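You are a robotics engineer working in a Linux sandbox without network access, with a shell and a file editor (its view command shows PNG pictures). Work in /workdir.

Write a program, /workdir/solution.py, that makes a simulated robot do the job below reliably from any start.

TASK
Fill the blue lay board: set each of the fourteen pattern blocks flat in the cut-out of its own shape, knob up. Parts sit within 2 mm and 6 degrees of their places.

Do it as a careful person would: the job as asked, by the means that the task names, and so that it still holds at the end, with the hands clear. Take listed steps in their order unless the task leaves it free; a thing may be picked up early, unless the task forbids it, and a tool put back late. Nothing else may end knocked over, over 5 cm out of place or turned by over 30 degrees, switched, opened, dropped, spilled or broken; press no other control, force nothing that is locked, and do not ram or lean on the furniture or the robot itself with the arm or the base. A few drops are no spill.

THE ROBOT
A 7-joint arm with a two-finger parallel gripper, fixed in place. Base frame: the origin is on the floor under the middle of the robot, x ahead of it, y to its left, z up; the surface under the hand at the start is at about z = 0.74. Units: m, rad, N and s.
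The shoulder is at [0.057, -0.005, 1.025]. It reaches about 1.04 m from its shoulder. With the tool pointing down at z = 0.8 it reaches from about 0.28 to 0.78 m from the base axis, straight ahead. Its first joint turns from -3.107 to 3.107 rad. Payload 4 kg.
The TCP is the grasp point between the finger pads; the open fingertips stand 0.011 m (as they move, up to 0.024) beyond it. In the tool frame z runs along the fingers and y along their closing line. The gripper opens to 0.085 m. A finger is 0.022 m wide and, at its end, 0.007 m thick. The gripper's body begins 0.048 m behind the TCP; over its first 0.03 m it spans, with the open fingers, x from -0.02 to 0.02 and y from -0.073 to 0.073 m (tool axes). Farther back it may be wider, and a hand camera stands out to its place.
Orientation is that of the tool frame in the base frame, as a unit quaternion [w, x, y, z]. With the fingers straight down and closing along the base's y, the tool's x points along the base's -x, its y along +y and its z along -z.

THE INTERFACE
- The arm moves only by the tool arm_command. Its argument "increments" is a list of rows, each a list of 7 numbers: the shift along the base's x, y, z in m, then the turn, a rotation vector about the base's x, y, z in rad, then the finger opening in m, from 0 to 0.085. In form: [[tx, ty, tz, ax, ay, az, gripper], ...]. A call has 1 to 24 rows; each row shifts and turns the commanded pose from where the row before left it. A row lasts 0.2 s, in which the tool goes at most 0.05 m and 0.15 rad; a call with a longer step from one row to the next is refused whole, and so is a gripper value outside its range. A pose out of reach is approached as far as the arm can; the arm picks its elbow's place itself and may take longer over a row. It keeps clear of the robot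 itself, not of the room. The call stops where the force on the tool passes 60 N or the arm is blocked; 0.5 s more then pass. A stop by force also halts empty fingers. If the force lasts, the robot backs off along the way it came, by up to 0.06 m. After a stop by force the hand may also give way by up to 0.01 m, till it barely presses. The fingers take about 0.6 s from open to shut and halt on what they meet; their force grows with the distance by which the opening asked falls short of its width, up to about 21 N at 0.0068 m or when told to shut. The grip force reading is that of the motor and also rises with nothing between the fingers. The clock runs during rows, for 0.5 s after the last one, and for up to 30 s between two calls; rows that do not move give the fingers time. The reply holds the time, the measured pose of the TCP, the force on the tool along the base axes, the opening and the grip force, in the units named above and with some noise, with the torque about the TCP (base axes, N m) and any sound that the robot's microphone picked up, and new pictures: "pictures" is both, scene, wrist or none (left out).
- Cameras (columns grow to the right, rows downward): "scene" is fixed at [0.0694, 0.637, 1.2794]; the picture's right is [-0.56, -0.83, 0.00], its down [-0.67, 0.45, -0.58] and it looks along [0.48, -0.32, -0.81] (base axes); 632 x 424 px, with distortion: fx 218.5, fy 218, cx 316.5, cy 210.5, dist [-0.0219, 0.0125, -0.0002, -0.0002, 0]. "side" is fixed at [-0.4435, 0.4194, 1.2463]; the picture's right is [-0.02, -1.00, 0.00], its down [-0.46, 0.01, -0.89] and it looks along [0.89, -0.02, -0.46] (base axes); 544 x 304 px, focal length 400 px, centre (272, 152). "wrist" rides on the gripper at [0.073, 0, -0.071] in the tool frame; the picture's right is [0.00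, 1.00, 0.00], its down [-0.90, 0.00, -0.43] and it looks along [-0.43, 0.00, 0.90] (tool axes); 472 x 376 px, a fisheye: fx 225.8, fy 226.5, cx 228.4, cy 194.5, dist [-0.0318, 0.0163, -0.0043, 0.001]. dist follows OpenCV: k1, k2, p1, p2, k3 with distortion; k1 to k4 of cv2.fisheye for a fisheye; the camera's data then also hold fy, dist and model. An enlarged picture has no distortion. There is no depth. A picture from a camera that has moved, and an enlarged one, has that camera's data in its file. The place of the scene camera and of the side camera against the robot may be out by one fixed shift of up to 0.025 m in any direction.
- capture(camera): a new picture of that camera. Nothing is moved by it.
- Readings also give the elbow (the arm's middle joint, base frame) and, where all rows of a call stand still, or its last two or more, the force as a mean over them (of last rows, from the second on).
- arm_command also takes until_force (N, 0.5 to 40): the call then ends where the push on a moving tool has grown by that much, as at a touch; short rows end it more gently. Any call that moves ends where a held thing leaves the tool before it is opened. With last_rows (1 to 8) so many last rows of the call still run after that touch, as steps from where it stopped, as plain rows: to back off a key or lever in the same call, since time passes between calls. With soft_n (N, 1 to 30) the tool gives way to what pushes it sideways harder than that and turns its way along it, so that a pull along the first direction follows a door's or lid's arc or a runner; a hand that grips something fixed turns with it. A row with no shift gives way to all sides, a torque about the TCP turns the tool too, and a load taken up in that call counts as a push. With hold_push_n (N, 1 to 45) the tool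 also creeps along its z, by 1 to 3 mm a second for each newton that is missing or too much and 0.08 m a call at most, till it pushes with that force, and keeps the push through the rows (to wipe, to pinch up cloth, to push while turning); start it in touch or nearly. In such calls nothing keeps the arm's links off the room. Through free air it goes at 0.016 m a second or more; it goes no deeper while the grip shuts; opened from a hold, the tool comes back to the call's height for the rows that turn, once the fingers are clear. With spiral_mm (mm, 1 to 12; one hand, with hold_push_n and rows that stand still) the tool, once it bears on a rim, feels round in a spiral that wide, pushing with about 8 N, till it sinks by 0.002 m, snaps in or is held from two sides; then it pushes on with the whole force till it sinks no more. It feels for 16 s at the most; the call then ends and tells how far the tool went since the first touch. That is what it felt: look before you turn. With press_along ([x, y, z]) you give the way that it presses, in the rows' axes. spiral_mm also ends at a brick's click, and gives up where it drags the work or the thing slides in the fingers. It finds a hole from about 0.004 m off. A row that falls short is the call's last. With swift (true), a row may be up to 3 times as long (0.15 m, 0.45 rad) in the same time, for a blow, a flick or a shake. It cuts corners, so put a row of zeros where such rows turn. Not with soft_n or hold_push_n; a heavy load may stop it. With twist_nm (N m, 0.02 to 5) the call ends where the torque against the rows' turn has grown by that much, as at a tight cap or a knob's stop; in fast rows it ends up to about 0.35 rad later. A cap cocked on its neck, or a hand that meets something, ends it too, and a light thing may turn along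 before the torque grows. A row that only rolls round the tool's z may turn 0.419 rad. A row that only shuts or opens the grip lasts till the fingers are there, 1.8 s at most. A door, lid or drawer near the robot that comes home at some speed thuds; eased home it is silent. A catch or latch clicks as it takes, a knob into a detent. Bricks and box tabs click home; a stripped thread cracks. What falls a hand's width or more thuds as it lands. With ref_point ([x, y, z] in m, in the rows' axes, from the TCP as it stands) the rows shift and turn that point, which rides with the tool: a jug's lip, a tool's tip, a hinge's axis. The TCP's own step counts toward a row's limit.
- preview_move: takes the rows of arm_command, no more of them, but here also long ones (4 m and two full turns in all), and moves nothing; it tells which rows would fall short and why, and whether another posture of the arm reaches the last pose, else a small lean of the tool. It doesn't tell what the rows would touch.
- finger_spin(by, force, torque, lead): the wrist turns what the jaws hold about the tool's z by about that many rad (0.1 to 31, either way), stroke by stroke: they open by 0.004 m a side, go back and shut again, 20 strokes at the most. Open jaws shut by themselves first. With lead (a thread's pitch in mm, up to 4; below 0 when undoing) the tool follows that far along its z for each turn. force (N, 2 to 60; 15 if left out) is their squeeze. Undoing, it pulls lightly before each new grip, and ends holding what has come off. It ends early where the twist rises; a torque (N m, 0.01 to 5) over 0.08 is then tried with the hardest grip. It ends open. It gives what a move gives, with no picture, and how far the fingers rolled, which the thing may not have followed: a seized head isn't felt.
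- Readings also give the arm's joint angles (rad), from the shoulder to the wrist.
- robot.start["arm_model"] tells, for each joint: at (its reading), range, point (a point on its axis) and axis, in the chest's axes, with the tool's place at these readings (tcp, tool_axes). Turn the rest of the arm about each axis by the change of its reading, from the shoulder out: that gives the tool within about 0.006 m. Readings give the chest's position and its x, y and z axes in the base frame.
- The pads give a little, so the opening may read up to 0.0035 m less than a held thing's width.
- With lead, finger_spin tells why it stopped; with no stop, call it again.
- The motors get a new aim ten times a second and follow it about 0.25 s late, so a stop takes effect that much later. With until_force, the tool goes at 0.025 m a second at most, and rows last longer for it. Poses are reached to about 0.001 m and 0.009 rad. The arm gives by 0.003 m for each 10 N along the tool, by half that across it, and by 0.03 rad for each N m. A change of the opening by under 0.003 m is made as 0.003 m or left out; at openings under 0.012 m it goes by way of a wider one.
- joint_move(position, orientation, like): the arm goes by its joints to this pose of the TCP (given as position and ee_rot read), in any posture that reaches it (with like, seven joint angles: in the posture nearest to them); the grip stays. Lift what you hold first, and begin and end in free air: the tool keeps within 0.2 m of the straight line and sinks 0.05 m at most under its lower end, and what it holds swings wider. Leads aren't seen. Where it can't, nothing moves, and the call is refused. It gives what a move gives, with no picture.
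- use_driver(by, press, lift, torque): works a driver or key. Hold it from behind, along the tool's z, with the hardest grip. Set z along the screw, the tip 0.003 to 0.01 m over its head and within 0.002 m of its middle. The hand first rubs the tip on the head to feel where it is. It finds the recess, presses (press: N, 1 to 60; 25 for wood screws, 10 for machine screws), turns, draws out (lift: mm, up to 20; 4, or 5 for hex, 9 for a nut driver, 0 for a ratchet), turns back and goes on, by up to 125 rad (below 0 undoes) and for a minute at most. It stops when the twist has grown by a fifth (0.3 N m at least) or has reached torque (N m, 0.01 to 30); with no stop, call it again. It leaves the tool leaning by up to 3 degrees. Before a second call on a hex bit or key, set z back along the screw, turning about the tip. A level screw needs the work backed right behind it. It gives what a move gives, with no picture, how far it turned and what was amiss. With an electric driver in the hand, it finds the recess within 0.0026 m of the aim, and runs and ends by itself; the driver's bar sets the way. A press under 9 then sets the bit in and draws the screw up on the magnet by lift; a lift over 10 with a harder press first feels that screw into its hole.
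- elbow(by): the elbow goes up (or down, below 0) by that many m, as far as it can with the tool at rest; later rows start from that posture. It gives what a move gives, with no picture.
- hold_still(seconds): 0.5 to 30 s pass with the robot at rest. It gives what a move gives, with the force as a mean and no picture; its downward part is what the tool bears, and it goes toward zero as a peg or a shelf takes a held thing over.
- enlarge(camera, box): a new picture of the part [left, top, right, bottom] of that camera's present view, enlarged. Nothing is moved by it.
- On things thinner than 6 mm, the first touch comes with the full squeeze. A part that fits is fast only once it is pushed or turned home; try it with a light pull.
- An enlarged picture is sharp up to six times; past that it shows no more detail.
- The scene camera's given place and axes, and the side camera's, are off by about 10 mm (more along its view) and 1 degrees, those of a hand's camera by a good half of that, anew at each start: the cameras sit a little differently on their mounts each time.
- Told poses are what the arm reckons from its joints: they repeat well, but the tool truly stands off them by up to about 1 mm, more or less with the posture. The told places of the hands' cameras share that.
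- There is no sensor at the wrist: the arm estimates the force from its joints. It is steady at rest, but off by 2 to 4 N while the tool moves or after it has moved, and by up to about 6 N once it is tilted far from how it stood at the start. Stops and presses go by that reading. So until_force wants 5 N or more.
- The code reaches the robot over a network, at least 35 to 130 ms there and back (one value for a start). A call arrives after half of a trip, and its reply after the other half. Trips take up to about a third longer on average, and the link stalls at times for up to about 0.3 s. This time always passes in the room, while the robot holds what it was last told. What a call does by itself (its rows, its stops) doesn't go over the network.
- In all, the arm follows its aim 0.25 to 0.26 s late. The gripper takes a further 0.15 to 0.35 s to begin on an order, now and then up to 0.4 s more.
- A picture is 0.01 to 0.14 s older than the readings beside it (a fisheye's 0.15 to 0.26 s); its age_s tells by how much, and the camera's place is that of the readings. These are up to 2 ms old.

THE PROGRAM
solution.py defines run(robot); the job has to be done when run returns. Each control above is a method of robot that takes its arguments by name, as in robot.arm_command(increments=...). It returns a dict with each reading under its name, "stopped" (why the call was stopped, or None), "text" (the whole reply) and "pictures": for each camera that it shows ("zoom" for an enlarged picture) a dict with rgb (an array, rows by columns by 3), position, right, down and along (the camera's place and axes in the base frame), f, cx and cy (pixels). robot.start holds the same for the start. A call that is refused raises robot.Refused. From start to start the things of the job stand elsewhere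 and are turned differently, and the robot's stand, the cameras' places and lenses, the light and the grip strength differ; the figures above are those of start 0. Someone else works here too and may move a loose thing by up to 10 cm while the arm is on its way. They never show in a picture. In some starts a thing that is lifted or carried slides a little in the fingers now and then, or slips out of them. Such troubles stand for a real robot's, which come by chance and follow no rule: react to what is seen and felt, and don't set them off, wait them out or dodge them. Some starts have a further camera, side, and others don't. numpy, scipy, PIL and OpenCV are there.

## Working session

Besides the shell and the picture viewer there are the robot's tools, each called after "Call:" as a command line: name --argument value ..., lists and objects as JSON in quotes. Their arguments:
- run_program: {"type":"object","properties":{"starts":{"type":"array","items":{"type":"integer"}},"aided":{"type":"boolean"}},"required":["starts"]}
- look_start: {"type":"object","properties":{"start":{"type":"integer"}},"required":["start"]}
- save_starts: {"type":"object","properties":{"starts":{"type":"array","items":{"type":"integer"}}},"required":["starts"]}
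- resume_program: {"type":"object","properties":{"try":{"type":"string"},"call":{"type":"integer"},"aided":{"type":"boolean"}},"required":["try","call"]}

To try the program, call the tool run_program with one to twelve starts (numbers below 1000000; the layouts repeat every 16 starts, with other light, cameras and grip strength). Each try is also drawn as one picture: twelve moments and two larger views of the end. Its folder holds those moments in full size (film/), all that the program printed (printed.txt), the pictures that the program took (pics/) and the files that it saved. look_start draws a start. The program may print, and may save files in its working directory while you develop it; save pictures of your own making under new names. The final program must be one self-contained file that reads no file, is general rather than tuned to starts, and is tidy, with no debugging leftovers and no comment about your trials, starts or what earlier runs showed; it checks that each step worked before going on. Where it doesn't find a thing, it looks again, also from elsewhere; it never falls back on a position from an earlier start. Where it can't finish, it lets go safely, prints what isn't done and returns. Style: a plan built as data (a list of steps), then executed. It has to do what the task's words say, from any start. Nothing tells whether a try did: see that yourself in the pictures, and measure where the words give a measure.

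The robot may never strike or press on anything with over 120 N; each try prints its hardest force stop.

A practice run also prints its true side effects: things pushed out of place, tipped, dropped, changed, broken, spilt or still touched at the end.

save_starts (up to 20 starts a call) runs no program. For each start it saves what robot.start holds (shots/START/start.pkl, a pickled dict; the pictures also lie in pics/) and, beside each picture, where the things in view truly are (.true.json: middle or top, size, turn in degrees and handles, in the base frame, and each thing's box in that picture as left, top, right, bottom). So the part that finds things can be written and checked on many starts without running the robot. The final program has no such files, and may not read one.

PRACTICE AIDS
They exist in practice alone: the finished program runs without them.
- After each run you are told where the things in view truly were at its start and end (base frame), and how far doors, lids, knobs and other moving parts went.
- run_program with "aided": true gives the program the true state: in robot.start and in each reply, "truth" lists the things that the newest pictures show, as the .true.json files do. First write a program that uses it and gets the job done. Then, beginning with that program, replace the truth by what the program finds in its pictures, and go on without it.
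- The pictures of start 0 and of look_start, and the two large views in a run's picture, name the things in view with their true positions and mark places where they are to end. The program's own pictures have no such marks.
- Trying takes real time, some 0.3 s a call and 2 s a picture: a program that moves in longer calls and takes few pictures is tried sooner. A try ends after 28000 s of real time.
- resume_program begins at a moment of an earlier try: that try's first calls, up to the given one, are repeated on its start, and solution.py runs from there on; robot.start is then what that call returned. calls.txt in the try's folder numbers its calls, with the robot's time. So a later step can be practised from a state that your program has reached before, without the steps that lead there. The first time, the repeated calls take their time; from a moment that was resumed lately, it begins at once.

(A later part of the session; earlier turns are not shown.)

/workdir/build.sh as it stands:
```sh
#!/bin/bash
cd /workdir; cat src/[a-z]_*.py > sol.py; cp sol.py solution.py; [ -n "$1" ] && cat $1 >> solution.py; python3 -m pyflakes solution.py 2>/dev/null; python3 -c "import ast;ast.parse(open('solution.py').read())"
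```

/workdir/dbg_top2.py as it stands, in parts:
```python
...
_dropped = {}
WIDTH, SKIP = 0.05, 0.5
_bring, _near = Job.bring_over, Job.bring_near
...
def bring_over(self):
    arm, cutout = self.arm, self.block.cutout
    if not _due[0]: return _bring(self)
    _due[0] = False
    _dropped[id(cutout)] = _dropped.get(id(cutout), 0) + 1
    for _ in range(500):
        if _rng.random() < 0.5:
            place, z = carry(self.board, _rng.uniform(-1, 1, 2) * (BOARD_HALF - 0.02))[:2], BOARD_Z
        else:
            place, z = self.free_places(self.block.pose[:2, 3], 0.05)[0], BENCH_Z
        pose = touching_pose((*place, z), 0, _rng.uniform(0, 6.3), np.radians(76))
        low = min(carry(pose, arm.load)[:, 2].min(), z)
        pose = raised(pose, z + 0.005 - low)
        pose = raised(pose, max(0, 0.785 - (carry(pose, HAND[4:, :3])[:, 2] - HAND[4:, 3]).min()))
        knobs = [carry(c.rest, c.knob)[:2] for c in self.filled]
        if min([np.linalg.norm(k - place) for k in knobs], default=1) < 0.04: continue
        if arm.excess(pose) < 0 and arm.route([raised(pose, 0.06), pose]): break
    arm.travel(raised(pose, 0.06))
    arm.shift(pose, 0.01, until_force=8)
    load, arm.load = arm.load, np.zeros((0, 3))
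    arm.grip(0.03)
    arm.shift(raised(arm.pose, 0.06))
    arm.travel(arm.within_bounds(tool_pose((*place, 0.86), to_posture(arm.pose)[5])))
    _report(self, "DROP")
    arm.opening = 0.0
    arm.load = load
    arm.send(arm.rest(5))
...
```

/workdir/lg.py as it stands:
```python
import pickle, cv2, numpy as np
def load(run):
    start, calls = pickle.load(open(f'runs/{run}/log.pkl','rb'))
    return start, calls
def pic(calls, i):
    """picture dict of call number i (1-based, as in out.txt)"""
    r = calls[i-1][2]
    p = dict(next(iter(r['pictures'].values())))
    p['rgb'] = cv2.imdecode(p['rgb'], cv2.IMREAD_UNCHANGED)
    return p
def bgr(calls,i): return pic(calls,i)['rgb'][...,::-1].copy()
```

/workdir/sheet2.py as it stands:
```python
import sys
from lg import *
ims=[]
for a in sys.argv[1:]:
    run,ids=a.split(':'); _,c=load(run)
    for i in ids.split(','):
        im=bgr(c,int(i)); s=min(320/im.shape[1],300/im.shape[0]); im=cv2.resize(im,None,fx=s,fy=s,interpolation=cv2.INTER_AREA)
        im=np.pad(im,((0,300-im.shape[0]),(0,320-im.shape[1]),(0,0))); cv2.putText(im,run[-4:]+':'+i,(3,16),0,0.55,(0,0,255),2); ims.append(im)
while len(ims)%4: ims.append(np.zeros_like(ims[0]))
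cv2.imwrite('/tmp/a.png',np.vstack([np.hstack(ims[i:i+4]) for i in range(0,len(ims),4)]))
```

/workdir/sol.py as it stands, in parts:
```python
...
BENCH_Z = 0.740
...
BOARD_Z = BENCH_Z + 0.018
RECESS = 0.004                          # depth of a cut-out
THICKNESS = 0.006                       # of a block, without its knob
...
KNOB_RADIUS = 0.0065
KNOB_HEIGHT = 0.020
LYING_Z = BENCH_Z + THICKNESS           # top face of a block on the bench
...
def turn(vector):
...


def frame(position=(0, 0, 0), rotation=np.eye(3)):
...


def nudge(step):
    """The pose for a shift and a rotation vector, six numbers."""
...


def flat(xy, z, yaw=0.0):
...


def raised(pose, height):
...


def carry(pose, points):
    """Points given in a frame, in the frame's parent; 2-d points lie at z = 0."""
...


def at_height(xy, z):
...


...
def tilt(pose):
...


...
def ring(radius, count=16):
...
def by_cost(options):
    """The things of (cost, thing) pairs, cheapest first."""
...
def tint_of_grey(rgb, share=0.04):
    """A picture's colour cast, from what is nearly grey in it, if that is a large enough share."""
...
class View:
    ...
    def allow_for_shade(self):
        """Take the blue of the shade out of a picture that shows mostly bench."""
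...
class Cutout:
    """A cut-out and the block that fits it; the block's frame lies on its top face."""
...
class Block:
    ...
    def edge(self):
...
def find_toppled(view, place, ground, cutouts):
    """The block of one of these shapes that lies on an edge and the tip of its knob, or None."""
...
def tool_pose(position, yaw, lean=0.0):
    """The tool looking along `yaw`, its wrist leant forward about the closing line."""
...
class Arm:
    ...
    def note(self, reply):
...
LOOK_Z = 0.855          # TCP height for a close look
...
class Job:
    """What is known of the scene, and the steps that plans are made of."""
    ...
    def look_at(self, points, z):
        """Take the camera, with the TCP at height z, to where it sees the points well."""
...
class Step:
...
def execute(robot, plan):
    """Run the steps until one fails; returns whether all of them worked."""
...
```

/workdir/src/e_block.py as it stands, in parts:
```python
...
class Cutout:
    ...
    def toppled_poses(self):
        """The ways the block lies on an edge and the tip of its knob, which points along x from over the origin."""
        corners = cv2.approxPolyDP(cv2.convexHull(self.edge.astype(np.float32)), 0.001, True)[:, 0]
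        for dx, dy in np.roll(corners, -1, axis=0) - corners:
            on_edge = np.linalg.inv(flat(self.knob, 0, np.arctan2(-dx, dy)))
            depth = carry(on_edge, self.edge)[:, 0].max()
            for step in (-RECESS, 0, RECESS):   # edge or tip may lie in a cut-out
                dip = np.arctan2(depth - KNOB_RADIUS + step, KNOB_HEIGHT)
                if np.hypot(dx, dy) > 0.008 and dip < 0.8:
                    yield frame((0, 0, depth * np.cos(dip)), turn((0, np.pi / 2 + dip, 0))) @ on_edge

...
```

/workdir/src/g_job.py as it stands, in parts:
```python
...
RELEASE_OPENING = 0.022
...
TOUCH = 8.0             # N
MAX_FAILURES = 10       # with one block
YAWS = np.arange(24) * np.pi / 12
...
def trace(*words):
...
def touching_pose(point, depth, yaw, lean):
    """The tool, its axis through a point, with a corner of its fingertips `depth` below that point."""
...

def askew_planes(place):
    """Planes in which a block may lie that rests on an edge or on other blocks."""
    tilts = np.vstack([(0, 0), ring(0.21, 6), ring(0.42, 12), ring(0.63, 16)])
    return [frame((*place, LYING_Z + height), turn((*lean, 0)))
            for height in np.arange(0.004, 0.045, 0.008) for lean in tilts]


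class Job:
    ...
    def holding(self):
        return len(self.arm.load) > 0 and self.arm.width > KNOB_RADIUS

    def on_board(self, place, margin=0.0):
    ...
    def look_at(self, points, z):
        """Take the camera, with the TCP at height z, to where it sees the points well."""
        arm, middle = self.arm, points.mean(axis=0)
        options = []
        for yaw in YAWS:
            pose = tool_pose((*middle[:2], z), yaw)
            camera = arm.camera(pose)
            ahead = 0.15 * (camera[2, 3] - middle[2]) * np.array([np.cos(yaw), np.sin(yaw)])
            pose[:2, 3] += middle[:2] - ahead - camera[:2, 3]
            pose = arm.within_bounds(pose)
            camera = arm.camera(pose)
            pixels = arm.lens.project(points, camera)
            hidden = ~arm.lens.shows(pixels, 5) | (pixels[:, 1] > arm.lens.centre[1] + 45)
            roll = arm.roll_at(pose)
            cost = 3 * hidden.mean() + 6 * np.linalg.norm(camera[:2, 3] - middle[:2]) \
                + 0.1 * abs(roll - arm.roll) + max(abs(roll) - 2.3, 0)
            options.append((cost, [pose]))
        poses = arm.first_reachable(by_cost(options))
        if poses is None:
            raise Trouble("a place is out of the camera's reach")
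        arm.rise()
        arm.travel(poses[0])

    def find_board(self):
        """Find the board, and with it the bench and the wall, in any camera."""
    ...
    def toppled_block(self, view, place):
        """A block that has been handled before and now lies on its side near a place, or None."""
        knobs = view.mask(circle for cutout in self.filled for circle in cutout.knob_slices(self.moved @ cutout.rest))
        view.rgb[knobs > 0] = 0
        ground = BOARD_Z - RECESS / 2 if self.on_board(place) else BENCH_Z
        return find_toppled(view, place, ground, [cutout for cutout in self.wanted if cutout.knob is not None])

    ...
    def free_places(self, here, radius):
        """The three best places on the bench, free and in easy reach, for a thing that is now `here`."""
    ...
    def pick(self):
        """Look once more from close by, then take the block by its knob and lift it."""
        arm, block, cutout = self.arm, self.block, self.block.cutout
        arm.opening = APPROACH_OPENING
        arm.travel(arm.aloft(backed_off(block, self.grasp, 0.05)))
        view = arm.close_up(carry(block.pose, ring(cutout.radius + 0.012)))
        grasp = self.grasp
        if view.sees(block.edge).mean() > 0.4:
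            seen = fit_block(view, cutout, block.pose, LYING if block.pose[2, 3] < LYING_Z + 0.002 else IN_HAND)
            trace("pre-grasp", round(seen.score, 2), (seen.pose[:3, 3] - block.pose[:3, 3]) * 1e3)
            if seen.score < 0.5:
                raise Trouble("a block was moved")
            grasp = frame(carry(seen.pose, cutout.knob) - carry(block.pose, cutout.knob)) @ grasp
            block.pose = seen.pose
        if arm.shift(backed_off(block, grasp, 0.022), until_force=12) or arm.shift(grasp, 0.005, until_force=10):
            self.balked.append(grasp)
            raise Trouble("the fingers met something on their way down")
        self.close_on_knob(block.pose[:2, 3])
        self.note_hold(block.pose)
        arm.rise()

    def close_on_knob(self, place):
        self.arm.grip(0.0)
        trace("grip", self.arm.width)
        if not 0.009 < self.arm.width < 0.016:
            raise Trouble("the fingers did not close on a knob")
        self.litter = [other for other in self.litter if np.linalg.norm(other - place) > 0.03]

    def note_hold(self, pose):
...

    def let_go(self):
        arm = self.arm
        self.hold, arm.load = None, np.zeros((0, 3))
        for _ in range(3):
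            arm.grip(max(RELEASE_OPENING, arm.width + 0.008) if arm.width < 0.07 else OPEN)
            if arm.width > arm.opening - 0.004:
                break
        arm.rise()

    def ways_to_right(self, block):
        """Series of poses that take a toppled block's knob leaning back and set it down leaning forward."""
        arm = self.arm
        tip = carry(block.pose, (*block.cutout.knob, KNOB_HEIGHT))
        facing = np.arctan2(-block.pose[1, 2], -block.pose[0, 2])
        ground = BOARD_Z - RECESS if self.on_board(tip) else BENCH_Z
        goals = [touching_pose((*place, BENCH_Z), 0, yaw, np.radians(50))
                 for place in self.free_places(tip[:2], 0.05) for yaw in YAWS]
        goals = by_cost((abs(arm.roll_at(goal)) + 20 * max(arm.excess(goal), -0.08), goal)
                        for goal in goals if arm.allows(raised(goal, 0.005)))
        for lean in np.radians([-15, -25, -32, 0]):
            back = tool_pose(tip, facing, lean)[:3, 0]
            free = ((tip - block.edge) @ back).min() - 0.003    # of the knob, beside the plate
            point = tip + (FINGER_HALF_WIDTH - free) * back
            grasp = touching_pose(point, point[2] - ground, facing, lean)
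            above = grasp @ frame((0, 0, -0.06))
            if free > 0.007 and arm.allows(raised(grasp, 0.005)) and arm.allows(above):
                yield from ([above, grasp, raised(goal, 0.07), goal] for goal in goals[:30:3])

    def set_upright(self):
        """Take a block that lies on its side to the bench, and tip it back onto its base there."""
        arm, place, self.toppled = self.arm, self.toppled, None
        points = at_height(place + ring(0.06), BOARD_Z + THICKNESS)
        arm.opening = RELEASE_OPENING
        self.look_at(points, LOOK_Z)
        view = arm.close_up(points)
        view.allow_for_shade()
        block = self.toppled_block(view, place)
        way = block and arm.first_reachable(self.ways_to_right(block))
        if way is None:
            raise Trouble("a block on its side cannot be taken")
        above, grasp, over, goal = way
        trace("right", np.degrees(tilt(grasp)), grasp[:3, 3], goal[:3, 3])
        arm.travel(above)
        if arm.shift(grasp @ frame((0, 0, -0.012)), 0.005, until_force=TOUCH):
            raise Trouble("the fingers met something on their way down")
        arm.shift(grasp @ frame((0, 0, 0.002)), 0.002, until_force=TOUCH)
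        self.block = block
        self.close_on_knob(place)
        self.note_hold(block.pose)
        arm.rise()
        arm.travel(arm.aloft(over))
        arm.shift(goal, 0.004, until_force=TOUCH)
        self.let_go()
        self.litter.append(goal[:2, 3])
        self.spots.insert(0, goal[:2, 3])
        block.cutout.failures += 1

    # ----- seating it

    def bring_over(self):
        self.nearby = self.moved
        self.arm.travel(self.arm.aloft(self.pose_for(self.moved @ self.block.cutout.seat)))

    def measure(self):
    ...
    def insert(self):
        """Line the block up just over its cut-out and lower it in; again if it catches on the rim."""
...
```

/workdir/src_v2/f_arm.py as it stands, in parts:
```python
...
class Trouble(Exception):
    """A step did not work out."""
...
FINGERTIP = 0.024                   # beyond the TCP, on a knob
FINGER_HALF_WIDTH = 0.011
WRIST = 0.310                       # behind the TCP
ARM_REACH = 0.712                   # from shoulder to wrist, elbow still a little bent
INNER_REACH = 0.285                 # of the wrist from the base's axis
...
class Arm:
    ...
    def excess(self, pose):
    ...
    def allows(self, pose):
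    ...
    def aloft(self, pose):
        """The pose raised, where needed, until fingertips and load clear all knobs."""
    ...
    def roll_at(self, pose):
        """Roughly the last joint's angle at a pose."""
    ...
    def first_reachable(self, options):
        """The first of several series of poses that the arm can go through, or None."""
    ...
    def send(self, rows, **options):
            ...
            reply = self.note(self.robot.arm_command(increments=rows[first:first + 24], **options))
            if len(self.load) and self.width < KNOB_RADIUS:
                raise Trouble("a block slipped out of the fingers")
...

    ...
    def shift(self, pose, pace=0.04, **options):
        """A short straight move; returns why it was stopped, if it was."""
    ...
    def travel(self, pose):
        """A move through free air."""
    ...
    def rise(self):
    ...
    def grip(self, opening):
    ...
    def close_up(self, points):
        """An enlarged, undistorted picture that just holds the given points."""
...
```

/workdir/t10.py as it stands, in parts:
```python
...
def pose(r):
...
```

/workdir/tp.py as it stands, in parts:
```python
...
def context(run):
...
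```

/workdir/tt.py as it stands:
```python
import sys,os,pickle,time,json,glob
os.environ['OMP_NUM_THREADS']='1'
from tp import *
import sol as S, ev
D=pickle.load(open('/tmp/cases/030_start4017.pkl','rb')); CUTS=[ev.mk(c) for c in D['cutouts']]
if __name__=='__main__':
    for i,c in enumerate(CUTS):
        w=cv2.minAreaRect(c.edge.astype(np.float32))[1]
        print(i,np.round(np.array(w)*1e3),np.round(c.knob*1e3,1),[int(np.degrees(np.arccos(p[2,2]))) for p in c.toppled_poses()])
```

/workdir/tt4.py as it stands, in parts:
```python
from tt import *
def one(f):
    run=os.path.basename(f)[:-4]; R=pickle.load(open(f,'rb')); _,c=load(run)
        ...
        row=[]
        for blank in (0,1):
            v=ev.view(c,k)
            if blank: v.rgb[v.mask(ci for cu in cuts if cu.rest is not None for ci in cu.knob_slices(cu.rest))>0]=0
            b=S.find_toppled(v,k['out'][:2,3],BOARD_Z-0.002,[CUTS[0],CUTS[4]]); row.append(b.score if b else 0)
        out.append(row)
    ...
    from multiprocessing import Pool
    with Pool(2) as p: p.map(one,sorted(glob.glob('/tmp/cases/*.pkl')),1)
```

```bash
cd /workdir && python3 sheet2.py 032_start3:323,327,362,712,986,1014,1086,1214; python3 - <<'E'
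from lg import *
s,c=load('032_start3')
for i in (323,986,1214):
    print([(t['name'],t['centre'],t['tilt']) for t in c[i-1][2].get('truth',[]) if 'sleeve' in t['name'] or 'skirt' in t['name']])
E
```

```text
[('skirt block', [0.621, -0.288, 0.753], 0), ('skirt block', [0.347, 0.219, 0.753], 0), ('sleeve block', [0.466, -0.069, 0.767], 0), ('sleeve block', [0.408, 0.195, 0.754], 145)]
[('skirt block', [0.434, 0.071, 0.767], 0), ('skirt block', [0.433, 0.007, 0.767], 0), ('sleeve block', [0.466, -0.069, 0.767], 0), ('sleeve block', [0.435, 0.187, 0.752], 133)]
[('skirt block', [0.434, 0.071, 0.767], 0), ('skirt block', [0.433, 0.007, 0.767], 0), ('sleeve block', [0.466, -0.069, 0.767], 0), ('sleeve block', [0.435, 0.187, 0.752], 133)]
```

View /tmp/a.png

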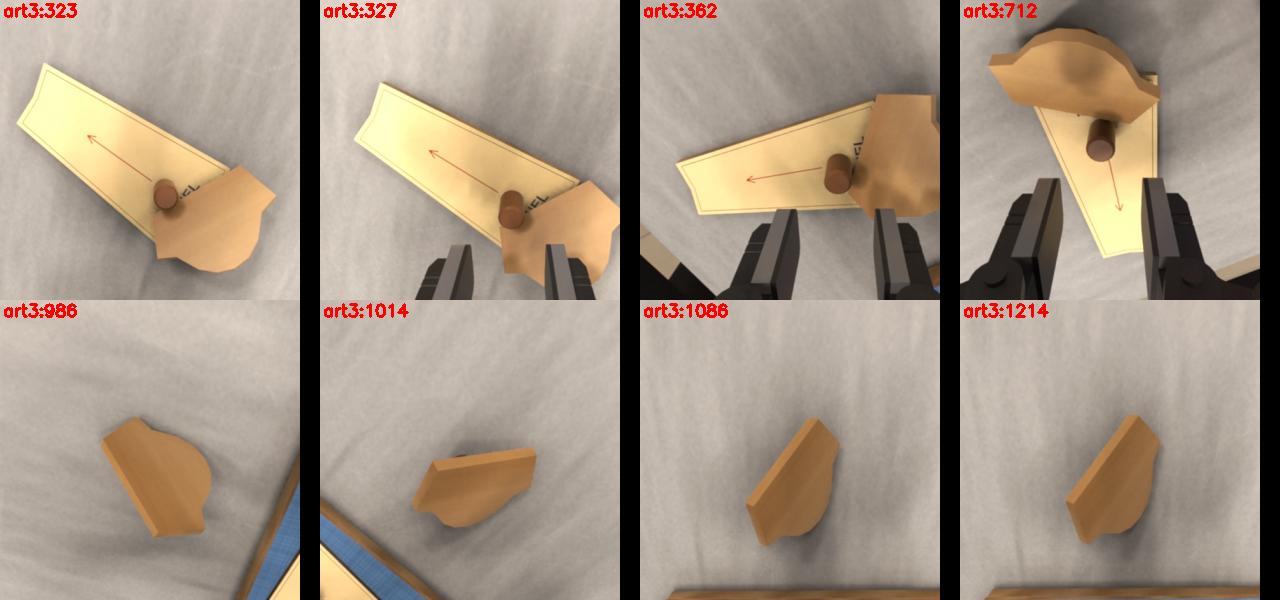

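```bash
cd /workdir && python3 - <<'E'
p='src/g_job.py'; s=open(p).read()
s=s.replace('''        """A block that has been handled before and now lies on its side near a place, or None."""''','''        """A block of a shape that has had a mishap and now lies on its side near a place, or None."""''')
s=s.replace('''        return find_toppled(view, place, ground, [cutout for cutout in self.wanted if cutout.knob is not None])''',
'''        shapes = [cutout for cutout in self.cutouts if 0 < cutout.failures < MAX_FAILURES]
        return find_toppled(view, place, ground, shapes)''')
open(p,'w').write(s)
E
./build.sh dbg_top2.py; cat > tt5.py <<'E'
from tt import *
c,L,view=context('032_start3')
for i,place in ((323,(0.40,0.2)),(986,(0.4366,0.1926)),(1014,(0.4364,0.1883)),(1086,(0.4374,0.1919)),(1214,(0.4374,0.19))):
    v=view(i); v.allow_for_shade(); b=S.find_toppled(v,np.array(place),BENCH_Z,[CUTS[7],CUTS[4]])
    if b is None: print(i,None); continue
    tip=carry(b.pose,(*b.cutout.knob,KNOB_HEIGHT)); facing=np.arctan2(-b.pose[1,2],-b.pose[0,2])
    print(i,round(b.score,2),CUTS.index(b.cutout),np.degrees(np.arccos(b.pose[2,2])).round(),np.degrees(facing).round(),tip.round(4),[round(1e3*(((tip-b.edge)@tool_pose(tip,facing,l)[:3,0]).min()-0.003),1) for l in np.radians([-15,-25,-32])])
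E
python3 tt5.py
```

```text
323 0.92 7 134.0 135.0 [0.4161 0.1889 0.7418] [np.float64(1.8), np.float64(7.3), np.float64(11.0)]
986 0.97 7 131.0 -10.0 [0.4247 0.1912 0.7449] [np.float64(-0.1), np.float64(6.7), np.float64(11.4)]
1014 0.95 7 131.0 -10.0 [0.4255 0.1919 0.7449] [np.float64(-0.1), np.float64(6.7), np.float64(11.4)]
1086 0.97 7 131.0 -10.0 [0.4245 0.1915 0.7449] [np.float64(-0.1), np.float64(6.7), np.float64(11.4)]
1214 0.97 7 131.0 -10.0 [0.4245 0.1916 0.7449] [np.float64(-0.1), np.float64(6.7), np.float64(11.4)]
```

```bash
cd /workdir && python3 - <<'E'
p='src/g_job.py'; s=open(p).read()
s=s.replace('np.radians([-15, -25, -32, 0])','np.radians([-15, -21, -26, 0])').replace('free > 0.007','free > 0.0065')
open(p,'w').write(s)
s=open('dbg_top2.py').read().replace('WIDTH, SKIP = 0.05, 0.5','WIDTH, SKIP = 0.0495, 0.0'); open('dbg_top2.py','w').write(s)
E
./build.sh dbg_top2.py
```

```text
(no output)
```

Call:
run_program --starts '[10]' --aided true

```text
start 10: the program ran to its end; ended at 1144 s after 923 calls; force stops 0; side effects: none; picture: runs/033_start10/film.png
truly, at the start (base frame, m): skirt block middle [0.575, -0.182, 0.753], turned -73.0 degrees; skirt block middle [0.388, 0.316, 0.753], turned 88.0 degrees; bodice block middle [0.427, -0.284, 0.753], turned -116.0 degrees; bodice block middle [0.325, 0.413, 0.753], turned 167.0 degrees; bodice block middle [0.652, 0.13, 0.753], turned -21.0 degrees; bodice block middle [0.336, -0.423, 0.753], turned -106.0 degrees; sleeve block middle [0.345, 0.515, 0.753], turned 38.0 degrees; sleeve block middle [0.636, -0.311, 0.753], turned 164.0 degrees; yoke block middle [0.305, 0.184, 0.753], turned -70.0 degrees; collar block middle [0.531, -0.298, 0.753], turned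 -71.0 degrees; facing block middle [0.556, 0.552, 0.753], turned -64.0 degrees; pocket block middle [0.495, -0.423, 0.753], turned -73.0 degrees; cuff block middle [0.462, -0.187, 0.753], turned 49.0 degrees; cuff block middle [0.569, 0.29, 0.753], turned 41.0 degrees; lay board middle [0.475, 0.052, 0.749], turned -90.0 degrees
truly, at the end (base frame, m): skirt block middle [0.434, 0.171, 0.767], turned -90.0 degrees; skirt block middle [0.433, 0.106, 0.767], turned 90.0 degrees; bodice block middle [0.541, 0.18, 0.767], turned -90.0 degrees; bodice block middle [0.541, 0.12, 0.767], turned -90.0 degrees; bodice block middle [0.541, 0.061, 0.767], turned -90.0 degrees; bodice block middle [0.542, 0.004, 0.767], turned -90.0 degrees; sleeve block middle [0.521, -0.066, 0.767], turned -90.0 degrees; sleeve block middle [0.466, 0.031, 0.767], turned -90.0 degrees; yoke block middle [0.567, -0.067, 0.767], turned -90.0 degrees; collar block middle [0.418, 0.032, 0.767], turned -90.0 degrees; facing block middle [0.464, -0.036, 0.767], turned -90.0 degrees; pocket block middle [0.465, -0.084, 0.767], turned -90.0 degrees; cuff block middle [0.419, -0.048, 0.767], turned -90.0 degrees; cuff block middle [0.383, 0.042, 0.767], turned -90.0 degrees; lay board middle [0.475, 0.052, 0.749], turned -90.0 degrees
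bring_over: a block slipped out of the fingers
identify: no block where one was expected
bring_over: a block slipped out of the fingers
bring_over: a block slipped out of the fingers
identify: a block lies on its side
identify: no block where one was expected
bring_over: a block slipped out of the fingers
bring_over: a block slipped out of the fingers
bring_over: a block slipped out of the fingers
bring_over: a block slipped out of the fingers
identify: a block lies on its side
identify: no block where one was expected
bring_over: a block slipped out of the fingers
All 14 blocks lie in their cut-outs.
```

```bash
cd /workdir && grep "DROP\|toppled\|RIGHTED\| right \|TROUBLE\|real s" runs/033_start10/out.txt | cut -c1-170
```

```text
 89 DROP []
 90 TROUBLE bring_over Trouble('a block slipped out of the fingers')
141 toppled? 0.06 [523.06  34.15 766.94] 90.09943117400758 5.000000000000001
141 TROUBLE identify Trouble('no block where one was expected')
165 DROP [('collar block', [0.512, 0.397, 0.753], 0)]
166 TROUBLE bring_over Trouble('a block slipped out of the fingers')
216 DROP [('pocket block', [0.539, 0.048, 0.765], 117)]
217 TROUBLE bring_over Trouble('a block slipped out of the fingers')
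246 toppled? 0.87 [539.02  56.41 770.42] 115.2585523873295 -85.00000000000001
246 TROUBLE identify Trouble('a block lies on its side')
250 toppled? 0.87 [539.02  55.41 770.42] 115.2585523873295 -85.00000000000001
251 right 15.000000000000018 [0.54 0.04 0.78] [ 0.48 -0.38  0.76]
266 RIGHTED [('bodice block', [0.427, -0.284, 0.753], 0), ('pocket block', [0.484, -0.378, 0.753], 0)]
292 toppled? 0.08 [506.01  89.3  766.72] 101.40550748302608 0.0
292 TROUBLE identify Trouble('no block where one was expected')
358 DROP [('cuff block', [0.416, 0.27, 0.753], 0)]
359 TROUBLE bring_over Trouble('a block slipped out of the fingers')
499 DROP [('sleeve block', [0.444, 0.467, 0.753], 0)]
500 TROUBLE bring_over Trouble('a block slipped out of the fingers')
593 DROP [('yoke block', [0.352, 0.273, 0.753], 0)]
594 TROUBLE bring_over Trouble('a block slipped out of the fingers')
682 DROP [('facing block', [0.452, 0.383, 0.751], 104)]
683 TROUBLE bring_over Trouble('a block slipped out of the fingers')
712 toppled? 0.89 [449.46 376.26 752.66] 100.98750290148358 59.999999999999986
712 TROUBLE identify Trouble('a block lies on its side')
716 toppled? 0.89 [448.46 377.26 752.66] 100.98750290148358 59.999999999999986
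717 right 15.000000000000018 [0.47 0.39 0.77] [0.46 0.39 0.76]
732 RIGHTED [('facing block', [0.451, 0.392, 0.753], 0)]
761 toppled? 0.0 [463.48 401.23 750.93] 90.11078198181085 0.0
761 TROUBLE identify Trouble('no block where one was expected')
801 DROP [('sleeve block', [0.531, -0.303, 0.753], 0)]
802 TROUBLE bring_over Trouble('a block slipped out of the fingers')
923 real s 1021 cpu 222
```

```bash
cd /workdir && sed -n '980,987p' runs/032_start3/calls.txt | cut -c1-150; python3 - <<'E'
import pickle,base64,zlib
from tt import *
s,c=load('032_start3')
w={k:(np.asarray(v).tolist() if k not in('model',) else v) for k,v in s['pictures']['wrist'].items() if k!='rgb'}
st={k:s[k] for k in ('position','ee_rot','opening','joint angles','chest position','arm_model')}
cut={k:(v.tolist() if isinstance(v,np.ndarray) else v) for k,v in CUTS[7].__dict__.items() if k in('edge','knob')}
tint=np.median([tint_of_grey(pic(c,i)['rgb']) for i in (323,986,1014)],axis=0).tolist()
open('dbg_res.py','w').write(open('dbg.py').read()+f'''
def _run(robot):
    st = {json.loads(json.dumps(st,default=lambda a:np.asarray(a).tolist()))!r}
    st["pictures"] = dict(wrist=dict({w!r}, rgb=np.zeros((376, 472, 3), np.uint8)))
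    now = robot.start; robot.start = st
    job = Job(robot); arm = job.arm; arm.note(robot.arm_command(increments=[[0.0] * 6 + [0.028]]))
    arm.mount = nudge(np.array([4.93, -0.96, 1.46, -10.28, -0.54, 3.88]) * 1e-3); arm.tint = np.array({tint!r}, np.float32)
    arm.bench = job.board = flat((0.4735, -0.048), BOARD_Z, -np.pi / 2)
    c = Cutout.__new__(Cutout); c.__dict__.update({{k: np.array(v) for k, v in {cut!r}.items()}}); c.rest, c.failures = None, 1
    job.cutouts = [c]; place = np.array([0.4366, 0.19])
    for _ in range(3):
        job.toppled = place
        if not execute(robot, [Step(job.set_upright)]):
            for remedy in (job.put_down, job.start_over): execute(robot, [Step(remedy)])
        else: place = job.litter[-1]
        job.look_at(at_height(place + ring(0.05), LYING_Z), LOOK_Z)
        t = [t for t in robot.capture(camera="wrist")["truth"] if "sleeve" in t["name"] and t["centre"][2] < 0.765]
        print([(x["centre"], x["tilt"]) for x in t])
        if t and t[0]["tilt"] < 5: break
        if t: place = np.array(t[0]["centre"][:2])
''')
E
./build.sh dbg_res.py
```

```text
980 1391.3 s arm_command
981 1392.7 s arm_command
982 1392.8 s enlarge
983 1393.0 s preview_move
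984 1393.1 s preview_move
985 1395.5 s arm_command
986 1395.5 s enlarge
987 1400.3 s preview_move
```

Call:
resume_program --try "032_start3" --call 986 --aided true

```text
start 3: the program ran to its end; ended at 1461 s after 53 calls; force stops 0; side effects: none; picture: runs/034_start3/film.png
truly, at the start (base frame, m): skirt block middle [0.621, -0.288, 0.753], turned 131.0 degrees; skirt block middle [0.347, 0.218, 0.753], turned 70.0 degrees; bodice block middle [0.5, -0.57, 0.753], turned 21.0 degrees; bodice block middle [0.611, 0.353, 0.753], turned -114.0 degrees; bodice block middle [0.661, -0.054, 0.753], turned -57.0 degrees; bodice block middle [0.46, -0.312, 0.753], turned 104.0 degrees; sleeve block middle [0.445, 0.326, 0.753], turned -158.0 degrees; sleeve block middle [0.424, -0.437, 0.753], turned 87.0 degrees; yoke block middle [0.452, 0.218, 0.753], turned -92.0 degrees; collar block middle [0.629, -0.415, 0.753], turned 148.0 degrees; facing block middle [0.555, 0.249, 0.753], turned -159.0 degrees; pocket block middle [0.537, -0.399, 0.753], turned 32.0 degrees; cuff block middle [0.311, -0.264, 0.753], turned -132.0 degrees; cuff block middle [0.326, 0.403, 0.753], turned -48.0 degrees; lay board middle [0.475, -0.048, 0.749], turned -90.0 degrees
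truly, at the end (base frame, m): skirt block middle [0.434, 0.071, 0.767], turned -90.0 degrees; skirt block middle [0.433, 0.007, 0.767], turned 90.0 degrees; bodice block middle [0.542, 0.08, 0.767], turned -90.0 degrees; bodice block middle [0.541, 0.021, 0.767], turned -90.0 degrees; bodice block middle [0.542, -0.039, 0.767], turned -90.0 degrees; bodice block middle [0.542, -0.097, 0.767], turned -90.0 degrees; sleeve block middle [0.466, -0.069, 0.767], turned -90.0 degrees; sleeve block middle [0.48, 0.191, 0.752], turned 69.0 degrees; yoke block middle [0.567, -0.167, 0.767], turned -90.0 degrees; collar block middle [0.419, -0.069, 0.767], turned -90.0 degrees; facing block middle [0.464, -0.135, 0.767], turned -90.0 degrees; pocket block middle [0.465, -0.183, 0.767], turned -90.0 degrees; cuff block middle [0.383, -0.058, 0.767], turned -90.0 degrees; cuff block middle [0.42, -0.147, 0.767], turned -90.0 degrees; lay board middle [0.475, -0.048, 0.749], turned -90.0 degrees
set_upright: the fingers did not close on a knob
[([0.449, 0.192, 0.752], 133)]
set_upright: a block slipped out of the fingers
[([0.47, 0.187, 0.752], 133)]
set_upright: the fingers did not close on a knob
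[([0.48, 0.191, 0.752], 133)]
```

```bash
cd /workdir && python3 - <<'E'
p='src/g_job.py'; s=open(p).read()
old=s[s.index('    def ways_to_right'):s.index('    # ----- seating it')]
s=s.replace(old,'''    def ways_to_right(self, block):
        """Series of poses that take a toppled block leaning back and set it down leaning forward."""
        arm, here = self.arm, block.pose[:2, 3]
        grasps = list(righting_grasps(block, BOARD_Z - RECESS if self.on_board(here) else BENCH_Z))
        places = [flat(place, BENCH_Z, yaw) for place in self.free_places(here, 0.05) for yaw in YAWS]
        for grasp, release in grasps if block.cutout.failures % 3 else grasps[::-1]:
            above = grasp @ frame((0, 0, -0.06))
            if arm.allows(raised(grasp, 0.005)) and arm.allows(above):
                goals = by_cost((abs(arm.roll_at(goal)) + 20 * max(arm.excess(goal), -0.08), goal)
                                for goal in places @ release if arm.allows(raised(goal, 0.005)))
                yield from ([above, grasp, raised(goal, 0.07), goal] for goal in goals[:24:4])

    def set_upright(self):
        """Take a block that lies on its side to the bench, and tip it back onto its base there."""
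        arm, place, self.toppled = self.arm, self.toppled, None
        points = at_height(place + ring(0.06), BOARD_Z + THICKNESS)
        arm.opening = RELEASE_OPENING
        self.look_at(points, LOOK_Z)
        view = arm.close_up(points)
        view.allow_for_shade()
        block = self.toppled_block(view, place)
        way = block and arm.first_reachable(self.ways_to_right(block))
        if way is None:
            raise Trouble("a block on its side cannot be taken")
        above, grasp, over, goal = way
        trace("right", np.degrees(tilt(grasp)), grasp[:3, 3], goal[:3, 3])
        block.cutout.failures += 1
        arm.travel(above)
        if arm.shift(grasp @ frame((0, 0, -0.012)), 0.005, until_force=TOUCH):
            raise Trouble("the fingers met something on their way down")
        arm.shift(grasp @ frame((0, 0, 0.002)), 0.002, until_force=TOUCH)
        self.close_on(block, EMPTY)
        arm.rise()
        arm.travel(arm.aloft(over))
        arm.shift(goal, 0.004, until_force=TOUCH)
        self.block.pose = arm.pose @ self.hold
        self.let_go(0.025)
        self.litter.append(self.block.pose[:2, 3])
        self.spots.insert(0, self.block.pose[:2, 3])

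''')
s=s.replace('''        self.close_on_knob(block.pose[:2, 3])
        self.note_hold(block.pose)
        arm.rise()

    def close_on_knob(self, place):
        self.arm.grip(0.0)
        trace("grip", self.arm.width)
        if not 0.009 < self.arm.width < 0.016:
            raise Trouble("the fingers did not close on a knob")
        self.litter = [other for other in self.litter if np.linalg.norm(other - place) > 0.03]
''','''        self.close_on(block, 1.4 * KNOB_RADIUS)
        arm.rise()

    def close_on(self, block, least):
        """Shut the fingers; what they hold must be no thinner than `least` and no thicker than a knob."""
        self.block = block
        self.arm.grip(0.0)
        trace("grip", self.arm.width)
        if not least < self.arm.width < 2.5 * KNOB_RADIUS:
            raise Trouble("the fingers did not get hold of a block")
        self.litter = [other for other in self.litter if np.linalg.norm(other - block.pose[:2, 3]) > 0.03]
        self.note_hold(block.pose)
''')
s=s.replace('''    def let_go(self):
        arm = self.arm
''','''    def let_go(self, retreat=0.0):
        """Open the fingers, draw them back by `retreat` and lift them clear."""
        arm = self.arm
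''')
s=s.replace('''                break
        arm.rise()

    def ways_to_right''','''                break
        if retreat:
            arm.shift(arm.pose @ frame((0, 0, -retreat)), 0.005)
        arm.rise()

    def ways_to_right''')
s=s.replace('self.arm.width > KNOB_RADIUS','self.arm.width > EMPTY')
s=s.replace('''def askew_planes(place):''','''def righting_grasps(block, ground):
    """Grasps of a toppled block, by its knob or else by its upper edge.

    Each comes with the tool's pose for setting the block down at the origin.
    """
    axis = block.pose[:3, 2]
    facing = np.arctan2(-axis[1], -axis[0])
    tip = carry(block.pose, (*block.cutout.knob, KNOB_HEIGHT))
    for lean in np.radians([-15, -21, 0]):
        back = tool_pose(tip, facing, lean)[:3, 0]
        free = ((tip - block.edge) @ back).min() - 0.003    # so much of the knob shows beside the plate
        if free > 0.007:
            point = tip + (FINGER_HALF_WIDTH - free) * back
            yield touching_pose(point, point[2] - ground, facing, lean), touching_pose((0, 0, 0), 0, 0, np.radians(50))
    heights = block.edge[:, 2]
    ridge = block.edge[heights > heights.max() - 0.003].mean(axis=0) - THICKNESS / 2 * axis
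    standing = tool_pose((0, 0, 0), 0, np.radians(35)) @ frame((0, 0, -np.ptp(heights) / np.linalg.norm(axis[:2])))
    for lean, roll in product(np.radians([-30, -15]), (np.pi / 2, -np.pi / 2)):
        pinch = frame((0, 0, 0.009 - FINGERTIP), turn((0, 0, roll)))
        yield tool_pose(ridge, facing, lean) @ pinch, standing @ pinch


def askew_planes(place):''')
open(p,'w').write(s)
p='src/f_arm.py'; s=open(p).read()
s=s.replace('self.width < KNOB_RADIUS','self.width < EMPTY')
s=s.replace('''FINGER_HALF_WIDTH = 0.011
''','''FINGER_HALF_WIDTH = 0.011
EMPTY = 0.004                       # shut further than this, the fingers hold nothing
''')
open(p,'w').write(s)
E
./build.sh dbg_res.py; python3 - <<'E'
import glob,pickle,re
from lg import *
# finger width in the reply of the call in which a real slip ended the move
for f in sorted(glob.glob('runs/0[0-3]*/out.txt')):
    t=open(f).read()
    if 'DROP' in t or 'slipped' not in t or int(f[5:8])<17: continue
    s,c=load(f.split('/')[1])
    for m in re.finditer(r'^\s*(\d+) TROUBLE.*slipped',t,re.M):
        r=c[int(m[1])-1][2]; print(f,r['opening'],r['stopped'])
E
```

```text
runs/020_start2003/out.txt 0.0 stopped in row 5: the held thing left the tool; the commanded pose is now the measured one
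runs/020_start2004/out.txt 0.0 stopped in row 7: the held thing left the tool; the commanded pose is now the measured one
runs/020_start2004/out.txt 0.0 stopped in row 5: the held thing left the tool; the commanded pose is now the measured one
runs/020_start2004/out.txt 0.0 stopped in row 4: the held thing left the tool; the commanded pose is now the measured one
runs/027_start1058/out.txt 0.0 stopped in row 7: the force on the tool changed by as much as was asked; the commanded pose now lies on the row's line, as far along as the tool got
runs/027_start1058/out.txt 0.0 stopped in row 5: the held thing left the tool; the commanded pose is now the measured one
runs/027_start3052/out.txt 0.0 stopped in row 13: the held thing left the tool; the commanded pose is now the measured one
runs/027_start3052/out.txt 0.0 stopped in row 7: the held thing left the tool; the commanded pose is now the measured one
runs/027_start3061/out.txt 0.0 stopped in row 5: the held thing left the tool; the commanded pose is now the measured one
runs/027_start3118/out.txt 0.0 stopped in row 5: the held thing left the tool; the commanded pose is now the measured one
runs/027_start3118/out.txt 0.0 stopped in row 6: the held thing left the tool; the commanded pose is now the measured one
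runs/030_start4017/out.txt 0.0 stopped in row 5: the held thing left the tool; the commanded pose is now the measured one
runs/030_start4021/out.txt 0.0 stopped in row 9: the held thing left the tool; the commanded pose is now the measured one
runs/034_start3/out.txt 0.0 stopped in row 2: the held thing left the tool; the commanded pose is now the measured one
```

Call:
resume_program --try "032_start3" --call 986 --aided true

```text
start 3: the program ran to its end; ended at 1427 s after 22 calls; force stops 0; side effects: none; picture: runs/035_start3/film.png
truly, at the start (base frame, m): skirt block middle [0.621, -0.288, 0.753], turned 131.0 degrees; skirt block middle [0.347, 0.218, 0.753], turned 70.0 degrees; bodice block middle [0.5, -0.57, 0.753], turned 21.0 degrees; bodice block middle [0.611, 0.353, 0.753], turned -114.0 degrees; bodice block middle [0.661, -0.054, 0.753], turned -57.0 degrees; bodice block middle [0.46, -0.312, 0.753], turned 104.0 degrees; sleeve block middle [0.445, 0.326, 0.753], turned -158.0 degrees; sleeve block middle [0.424, -0.437, 0.753], turned 87.0 degrees; yoke block middle [0.452, 0.218, 0.753], turned -92.0 degrees; collar block middle [0.629, -0.415, 0.753], turned 148.0 degrees; facing block middle [0.555, 0.249, 0.753], turned -159.0 degrees; pocket block middle [0.537, -0.399, 0.753], turned 32.0 degrees; cuff block middle [0.311, -0.264, 0.753], turned -132.0 degrees; cuff block middle [0.326, 0.403, 0.753], turned -48.0 degrees; lay board middle [0.475, -0.048, 0.749], turned -90.0 degrees
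truly, at the end (base frame, m): skirt block middle [0.434, 0.071, 0.767], turned -90.0 degrees; skirt block middle [0.433, 0.007, 0.767], turned 90.0 degrees; bodice block middle [0.542, 0.08, 0.767], turned -90.0 degrees; bodice block middle [0.541, 0.021, 0.767], turned -90.0 degrees; bodice block middle [0.542, -0.039, 0.767], turned -90.0 degrees; bodice block middle [0.542, -0.097, 0.767], turned -90.0 degrees; sleeve block middle [0.466, -0.069, 0.767], turned -90.0 degrees; sleeve block middle [0.455, 0.201, 0.753], turned 52.0 degrees; yoke block middle [0.567, -0.167, 0.767], turned -90.0 degrees; collar block middle [0.419, -0.069, 0.767], turned -90.0 degrees; facing block middle [0.464, -0.135, 0.767], turned -90.0 degrees; pocket block middle [0.465, -0.183, 0.767], turned -90.0 degrees; cuff block middle [0.383, -0.058, 0.767], turned -90.0 degrees; cuff block middle [0.42, -0.147, 0.767], turned -90.0 degrees; lay board middle [0.475, -0.048, 0.749], turned -90.0 degrees
[([0.455, 0.201, 0.753], 0)]
```

```bash
cd /workdir && sed -i 's/and dip < 0.8:/and dip < 1.0:/' src/e_block.py && python3 - <<'E'
s=open('dbg_top2.py').read().replace('WIDTH, SKIP = 0.0495, 0.0','WIDTH, SKIP = 0.053, 0.0').replace("np.radians(76))","np.radians(76 if min(cv2.minAreaRect(cutout.edge.astype(np.float32))[1]) > 0.031 else 58))"); open('dbg_top2.py','w').write(s)
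s=open('tt4.py').read().replace('for blank in (0,1)','for blank in (1,)').replace('[CUTS[0],CUTS[4]]','[CUTS[7],CUTS[9],CUTS[3]]').replace("b.score if b else 0","float(SC[-1])").replace("def one(f):","SC=[]\nS.trace=lambda *w: SC.append(w[1]) if w[0]=='toppled?' else None\ndef one(f):").replace("sorted(glob.glob('/tmp/cases/*.pkl'))","['/tmp/cases/%s.pkl'%r for r in ('027_start3066','030_start4021','027_start1035','027_start1057')]").replace('[-7:]','[-12:]')
open('tt4.py','w').write(s)
E
./build.sh dbg_top2.py; time python3 tt4.py
```

```text
030_start4021 [[0.19, 0.18, 0.12, 0.14, 0.16, 0.23, 0.19, 0.17, 0.17, 0.16, 0.12, 0.12]]
027_start3066 [[0.18, 0.17, 0.2, 0.18, 0.25, 0.17, 0.18, 0.16, 0.16, 0.14, 0.12, 0.12]]
027_start1035 [[0.17, 0.14, 0.17, 0.17, 0.18, 0.12, 0.18, 0.18, 0.17, 0.16, 0.13, 0.13]]
027_start1057 [[0.16, 0.13, 0.15, 0.17, 0.12, 0.19, 0.19, 0.2, 0.17, 0.17, 0.13, 0.14]]
real	1m43.446s
user	3m18.210s
sys	0m0.186s
```

Call:
run_program --starts '[13,7]' --aided true

```text
start 13: the program ran to its end; ended at 1447 s after 1151 calls; force stops 0; side effects: none; picture: runs/036_start13/film.png
truly, at the start (base frame, m): skirt block middle [0.568, 0.265, 0.753], turned -20.0 degrees; skirt block middle [0.06, 0.541, 0.753], turned 1.0 degrees; bodice block middle [0.705, 0.211, 0.753], turned -77.0 degrees; bodice block middle [0.236, 0.683, 0.753], turned 176.0 degrees; bodice block middle [-0.076, 0.617, 0.753], turned -127.0 degrees; bodice block middle [0.621, 0.003, 0.753], turned 139.0 degrees; sleeve block middle [0.152, 0.313, 0.753], turned 96.0 degrees; sleeve block middle [0.551, 0.44, 0.753], turned 54.0 degrees; yoke block middle [0.189, 0.592, 0.753], turned -34.0 degrees; collar block middle [0.248, 0.238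, 0.753], turned 157.0 degrees; facing block middle [0.081, 0.669, 0.753], turned 62.0 degrees; pocket block middle [0.534, 0.114, 0.753], turned -81.0 degrees; cuff block middle [0.456, 0.15, 0.753], turned -127.0 degrees; cuff block middle [0.003, 0.738, 0.753], turned 49.0 degrees; lay board middle [0.334, 0.408, 0.749], turned -45.0 degrees
truly, at the end (base frame, m): skirt block middle [0.221, 0.463, 0.767], turned -45.0 degrees; skirt block middle [0.267, 0.417, 0.767], turned 135.0 degrees; bodice block middle [0.291, 0.546, 0.767], turned -45.0 degrees; bodice block middle [0.333, 0.503, 0.767], turned -45.0 degrees; bodice block middle [0.375, 0.462, 0.767], turned -45.0 degrees; bodice block middle [0.416, 0.42, 0.767], turned -45.0 degrees; sleeve block middle [0.343, 0.387, 0.767], turned -45.0 degrees; sleeve block middle [0.45, 0.356, 0.767], turned -45.0 degrees; yoke block middle [0.484, 0.389, 0.767], turned -45.0 degrees; collar block middle [0.309, 0.354, 0.767], turned -45.0 degrees; facing block middle [0.388, 0.339, 0.767], turned -45.0 degrees; pocket block middle [0.424, 0.306, 0.767], turned -45.0 degrees; cuff block middle [0.366, 0.297, 0.767], turned -45.0 degrees; cuff block middle [0.277, 0.336, 0.767], turned -45.0 degrees; lay board middle [0.334, 0.408, 0.749], turned -45.0 degrees
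bring_over: a block slipped out of the fingers
bring_over: a block slipped out of the fingers
bring_over: a block slipped out of the fingers
bring_over: a block slipped out of the fingers
bring_over: a block slipped out of the fingers
bring_over: a block slipped out of the fingers
identify: a block lies on its side
identify: no block where one was expected
identify: no block where one was expected
bring_over: a block slipped out of the fingers
identify: a block lies on its side
bring_over: a block slipped out of the fingers
bring_over: a block slipped out of the fingers
bring_over: a block slipped out of the fingers
identify: a block lies on its side
bring_over: a block slipped out of the fingers
bring_over: a block slipped out of the fingers
All 14 blocks lie in their cut-outs.

start 7: the program ran to its end; ended at 1425 s after 1177 calls; force stops 0; side effects: none; picture: runs/036_start7/film.png
truly, at the start (base frame, m): skirt block middle [0.712, -0.276, 0.753], turned 114.0 degrees; skirt block middle [0.516, 0.322, 0.753], turned -94.0 degrees; bodice block middle [0.484, -0.388, 0.753], turned -90.0 degrees; bodice block middle [0.465, 0.556, 0.753], turned -107.0 degrees; bodice block middle [0.649, 0.38, 0.753], turned -77.0 degrees; bodice block middle [0.447, -0.087, 0.753], turned 81.0 degrees; sleeve block middle [0.451, 0.195, 0.753], turned -128.0 degrees; sleeve block middle [0.603, -0.449, 0.753], turned 77.0 degrees; yoke block middle [0.779, 0.274, 0.753], turned -94.0 degrees; collar block middle [0.543, -0.306, 0.753], turned -93.0 degrees; facing block middle [0.455, 0.399, 0.753], turned 77.0 degrees; pocket block middle [0.447, -0.173, 0.753], turned -55.0 degrees; cuff block middle [0.706, -0.367, 0.753], turned 158.0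 degrees; cuff block middle [0.752, 0.494, 0.753], turned -7.0 degrees; lay board middle [0.625, 0.052, 0.749], turned -90.0 degrees
truly, at the end (base frame, m): skirt block middle [0.584, 0.172, 0.767], turned -90.0 degrees; skirt block middle [0.584, 0.107, 0.767], turned 90.0 degrees; bodice block middle [0.691, 0.18, 0.767], turned -90.0 degrees; bodice block middle [0.691, 0.12, 0.767], turned -90.0 degrees; bodice block middle [0.692, 0.061, 0.767], turned -90.0 degrees; bodice block middle [0.691, 0.004, 0.767], turned -90.0 degrees; sleeve block middle [0.67, -0.067, 0.767], turned -90.0 degrees; sleeve block middle [0.616, 0.031, 0.767], turned -90.0 degrees; yoke block middle [0.717, -0.066, 0.767], turned -90.0 degrees; collar block middle [0.569, 0.032, 0.767], turned -90.0 degrees; facing block middle [0.614, -0.035, 0.767], turned -90.0 degrees; pocket block middle [0.616, -0.084, 0.767], turned -90.0 degrees; cuff block middle [0.533, 0.042, 0.767], turned -90.0 degrees; cuff block middle [0.57, -0.048, 0.767], turned -90.0 degrees; lay board middle [0.625, 0.052, 0.749], turned -90.0 degrees
bring_over: a block slipped out of the fingers
bring_over: a block slipped out of the fingers
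bring_over: a block slipped out of the fingers
bring_over: a block slipped out of the fingers
bring_over: a block slipped out of the fingers
pick: the fingers did not get hold of a block
bring_over: a block slipped out of the fingers
bring_over: a block slipped out of the fingers
bring_over: a block slipped out of the fingers
identify: a block lies on its side
identify: no block where one was expected
bring_over: a block slipped out of the fingers
bring_over: a block slipped out of the fingers
bring_over: a block slipped out of the fingers
bring_over: a block slipped out of the fingers
identify: a block lies on its side
All 14 blocks lie in their cut-outs.
```

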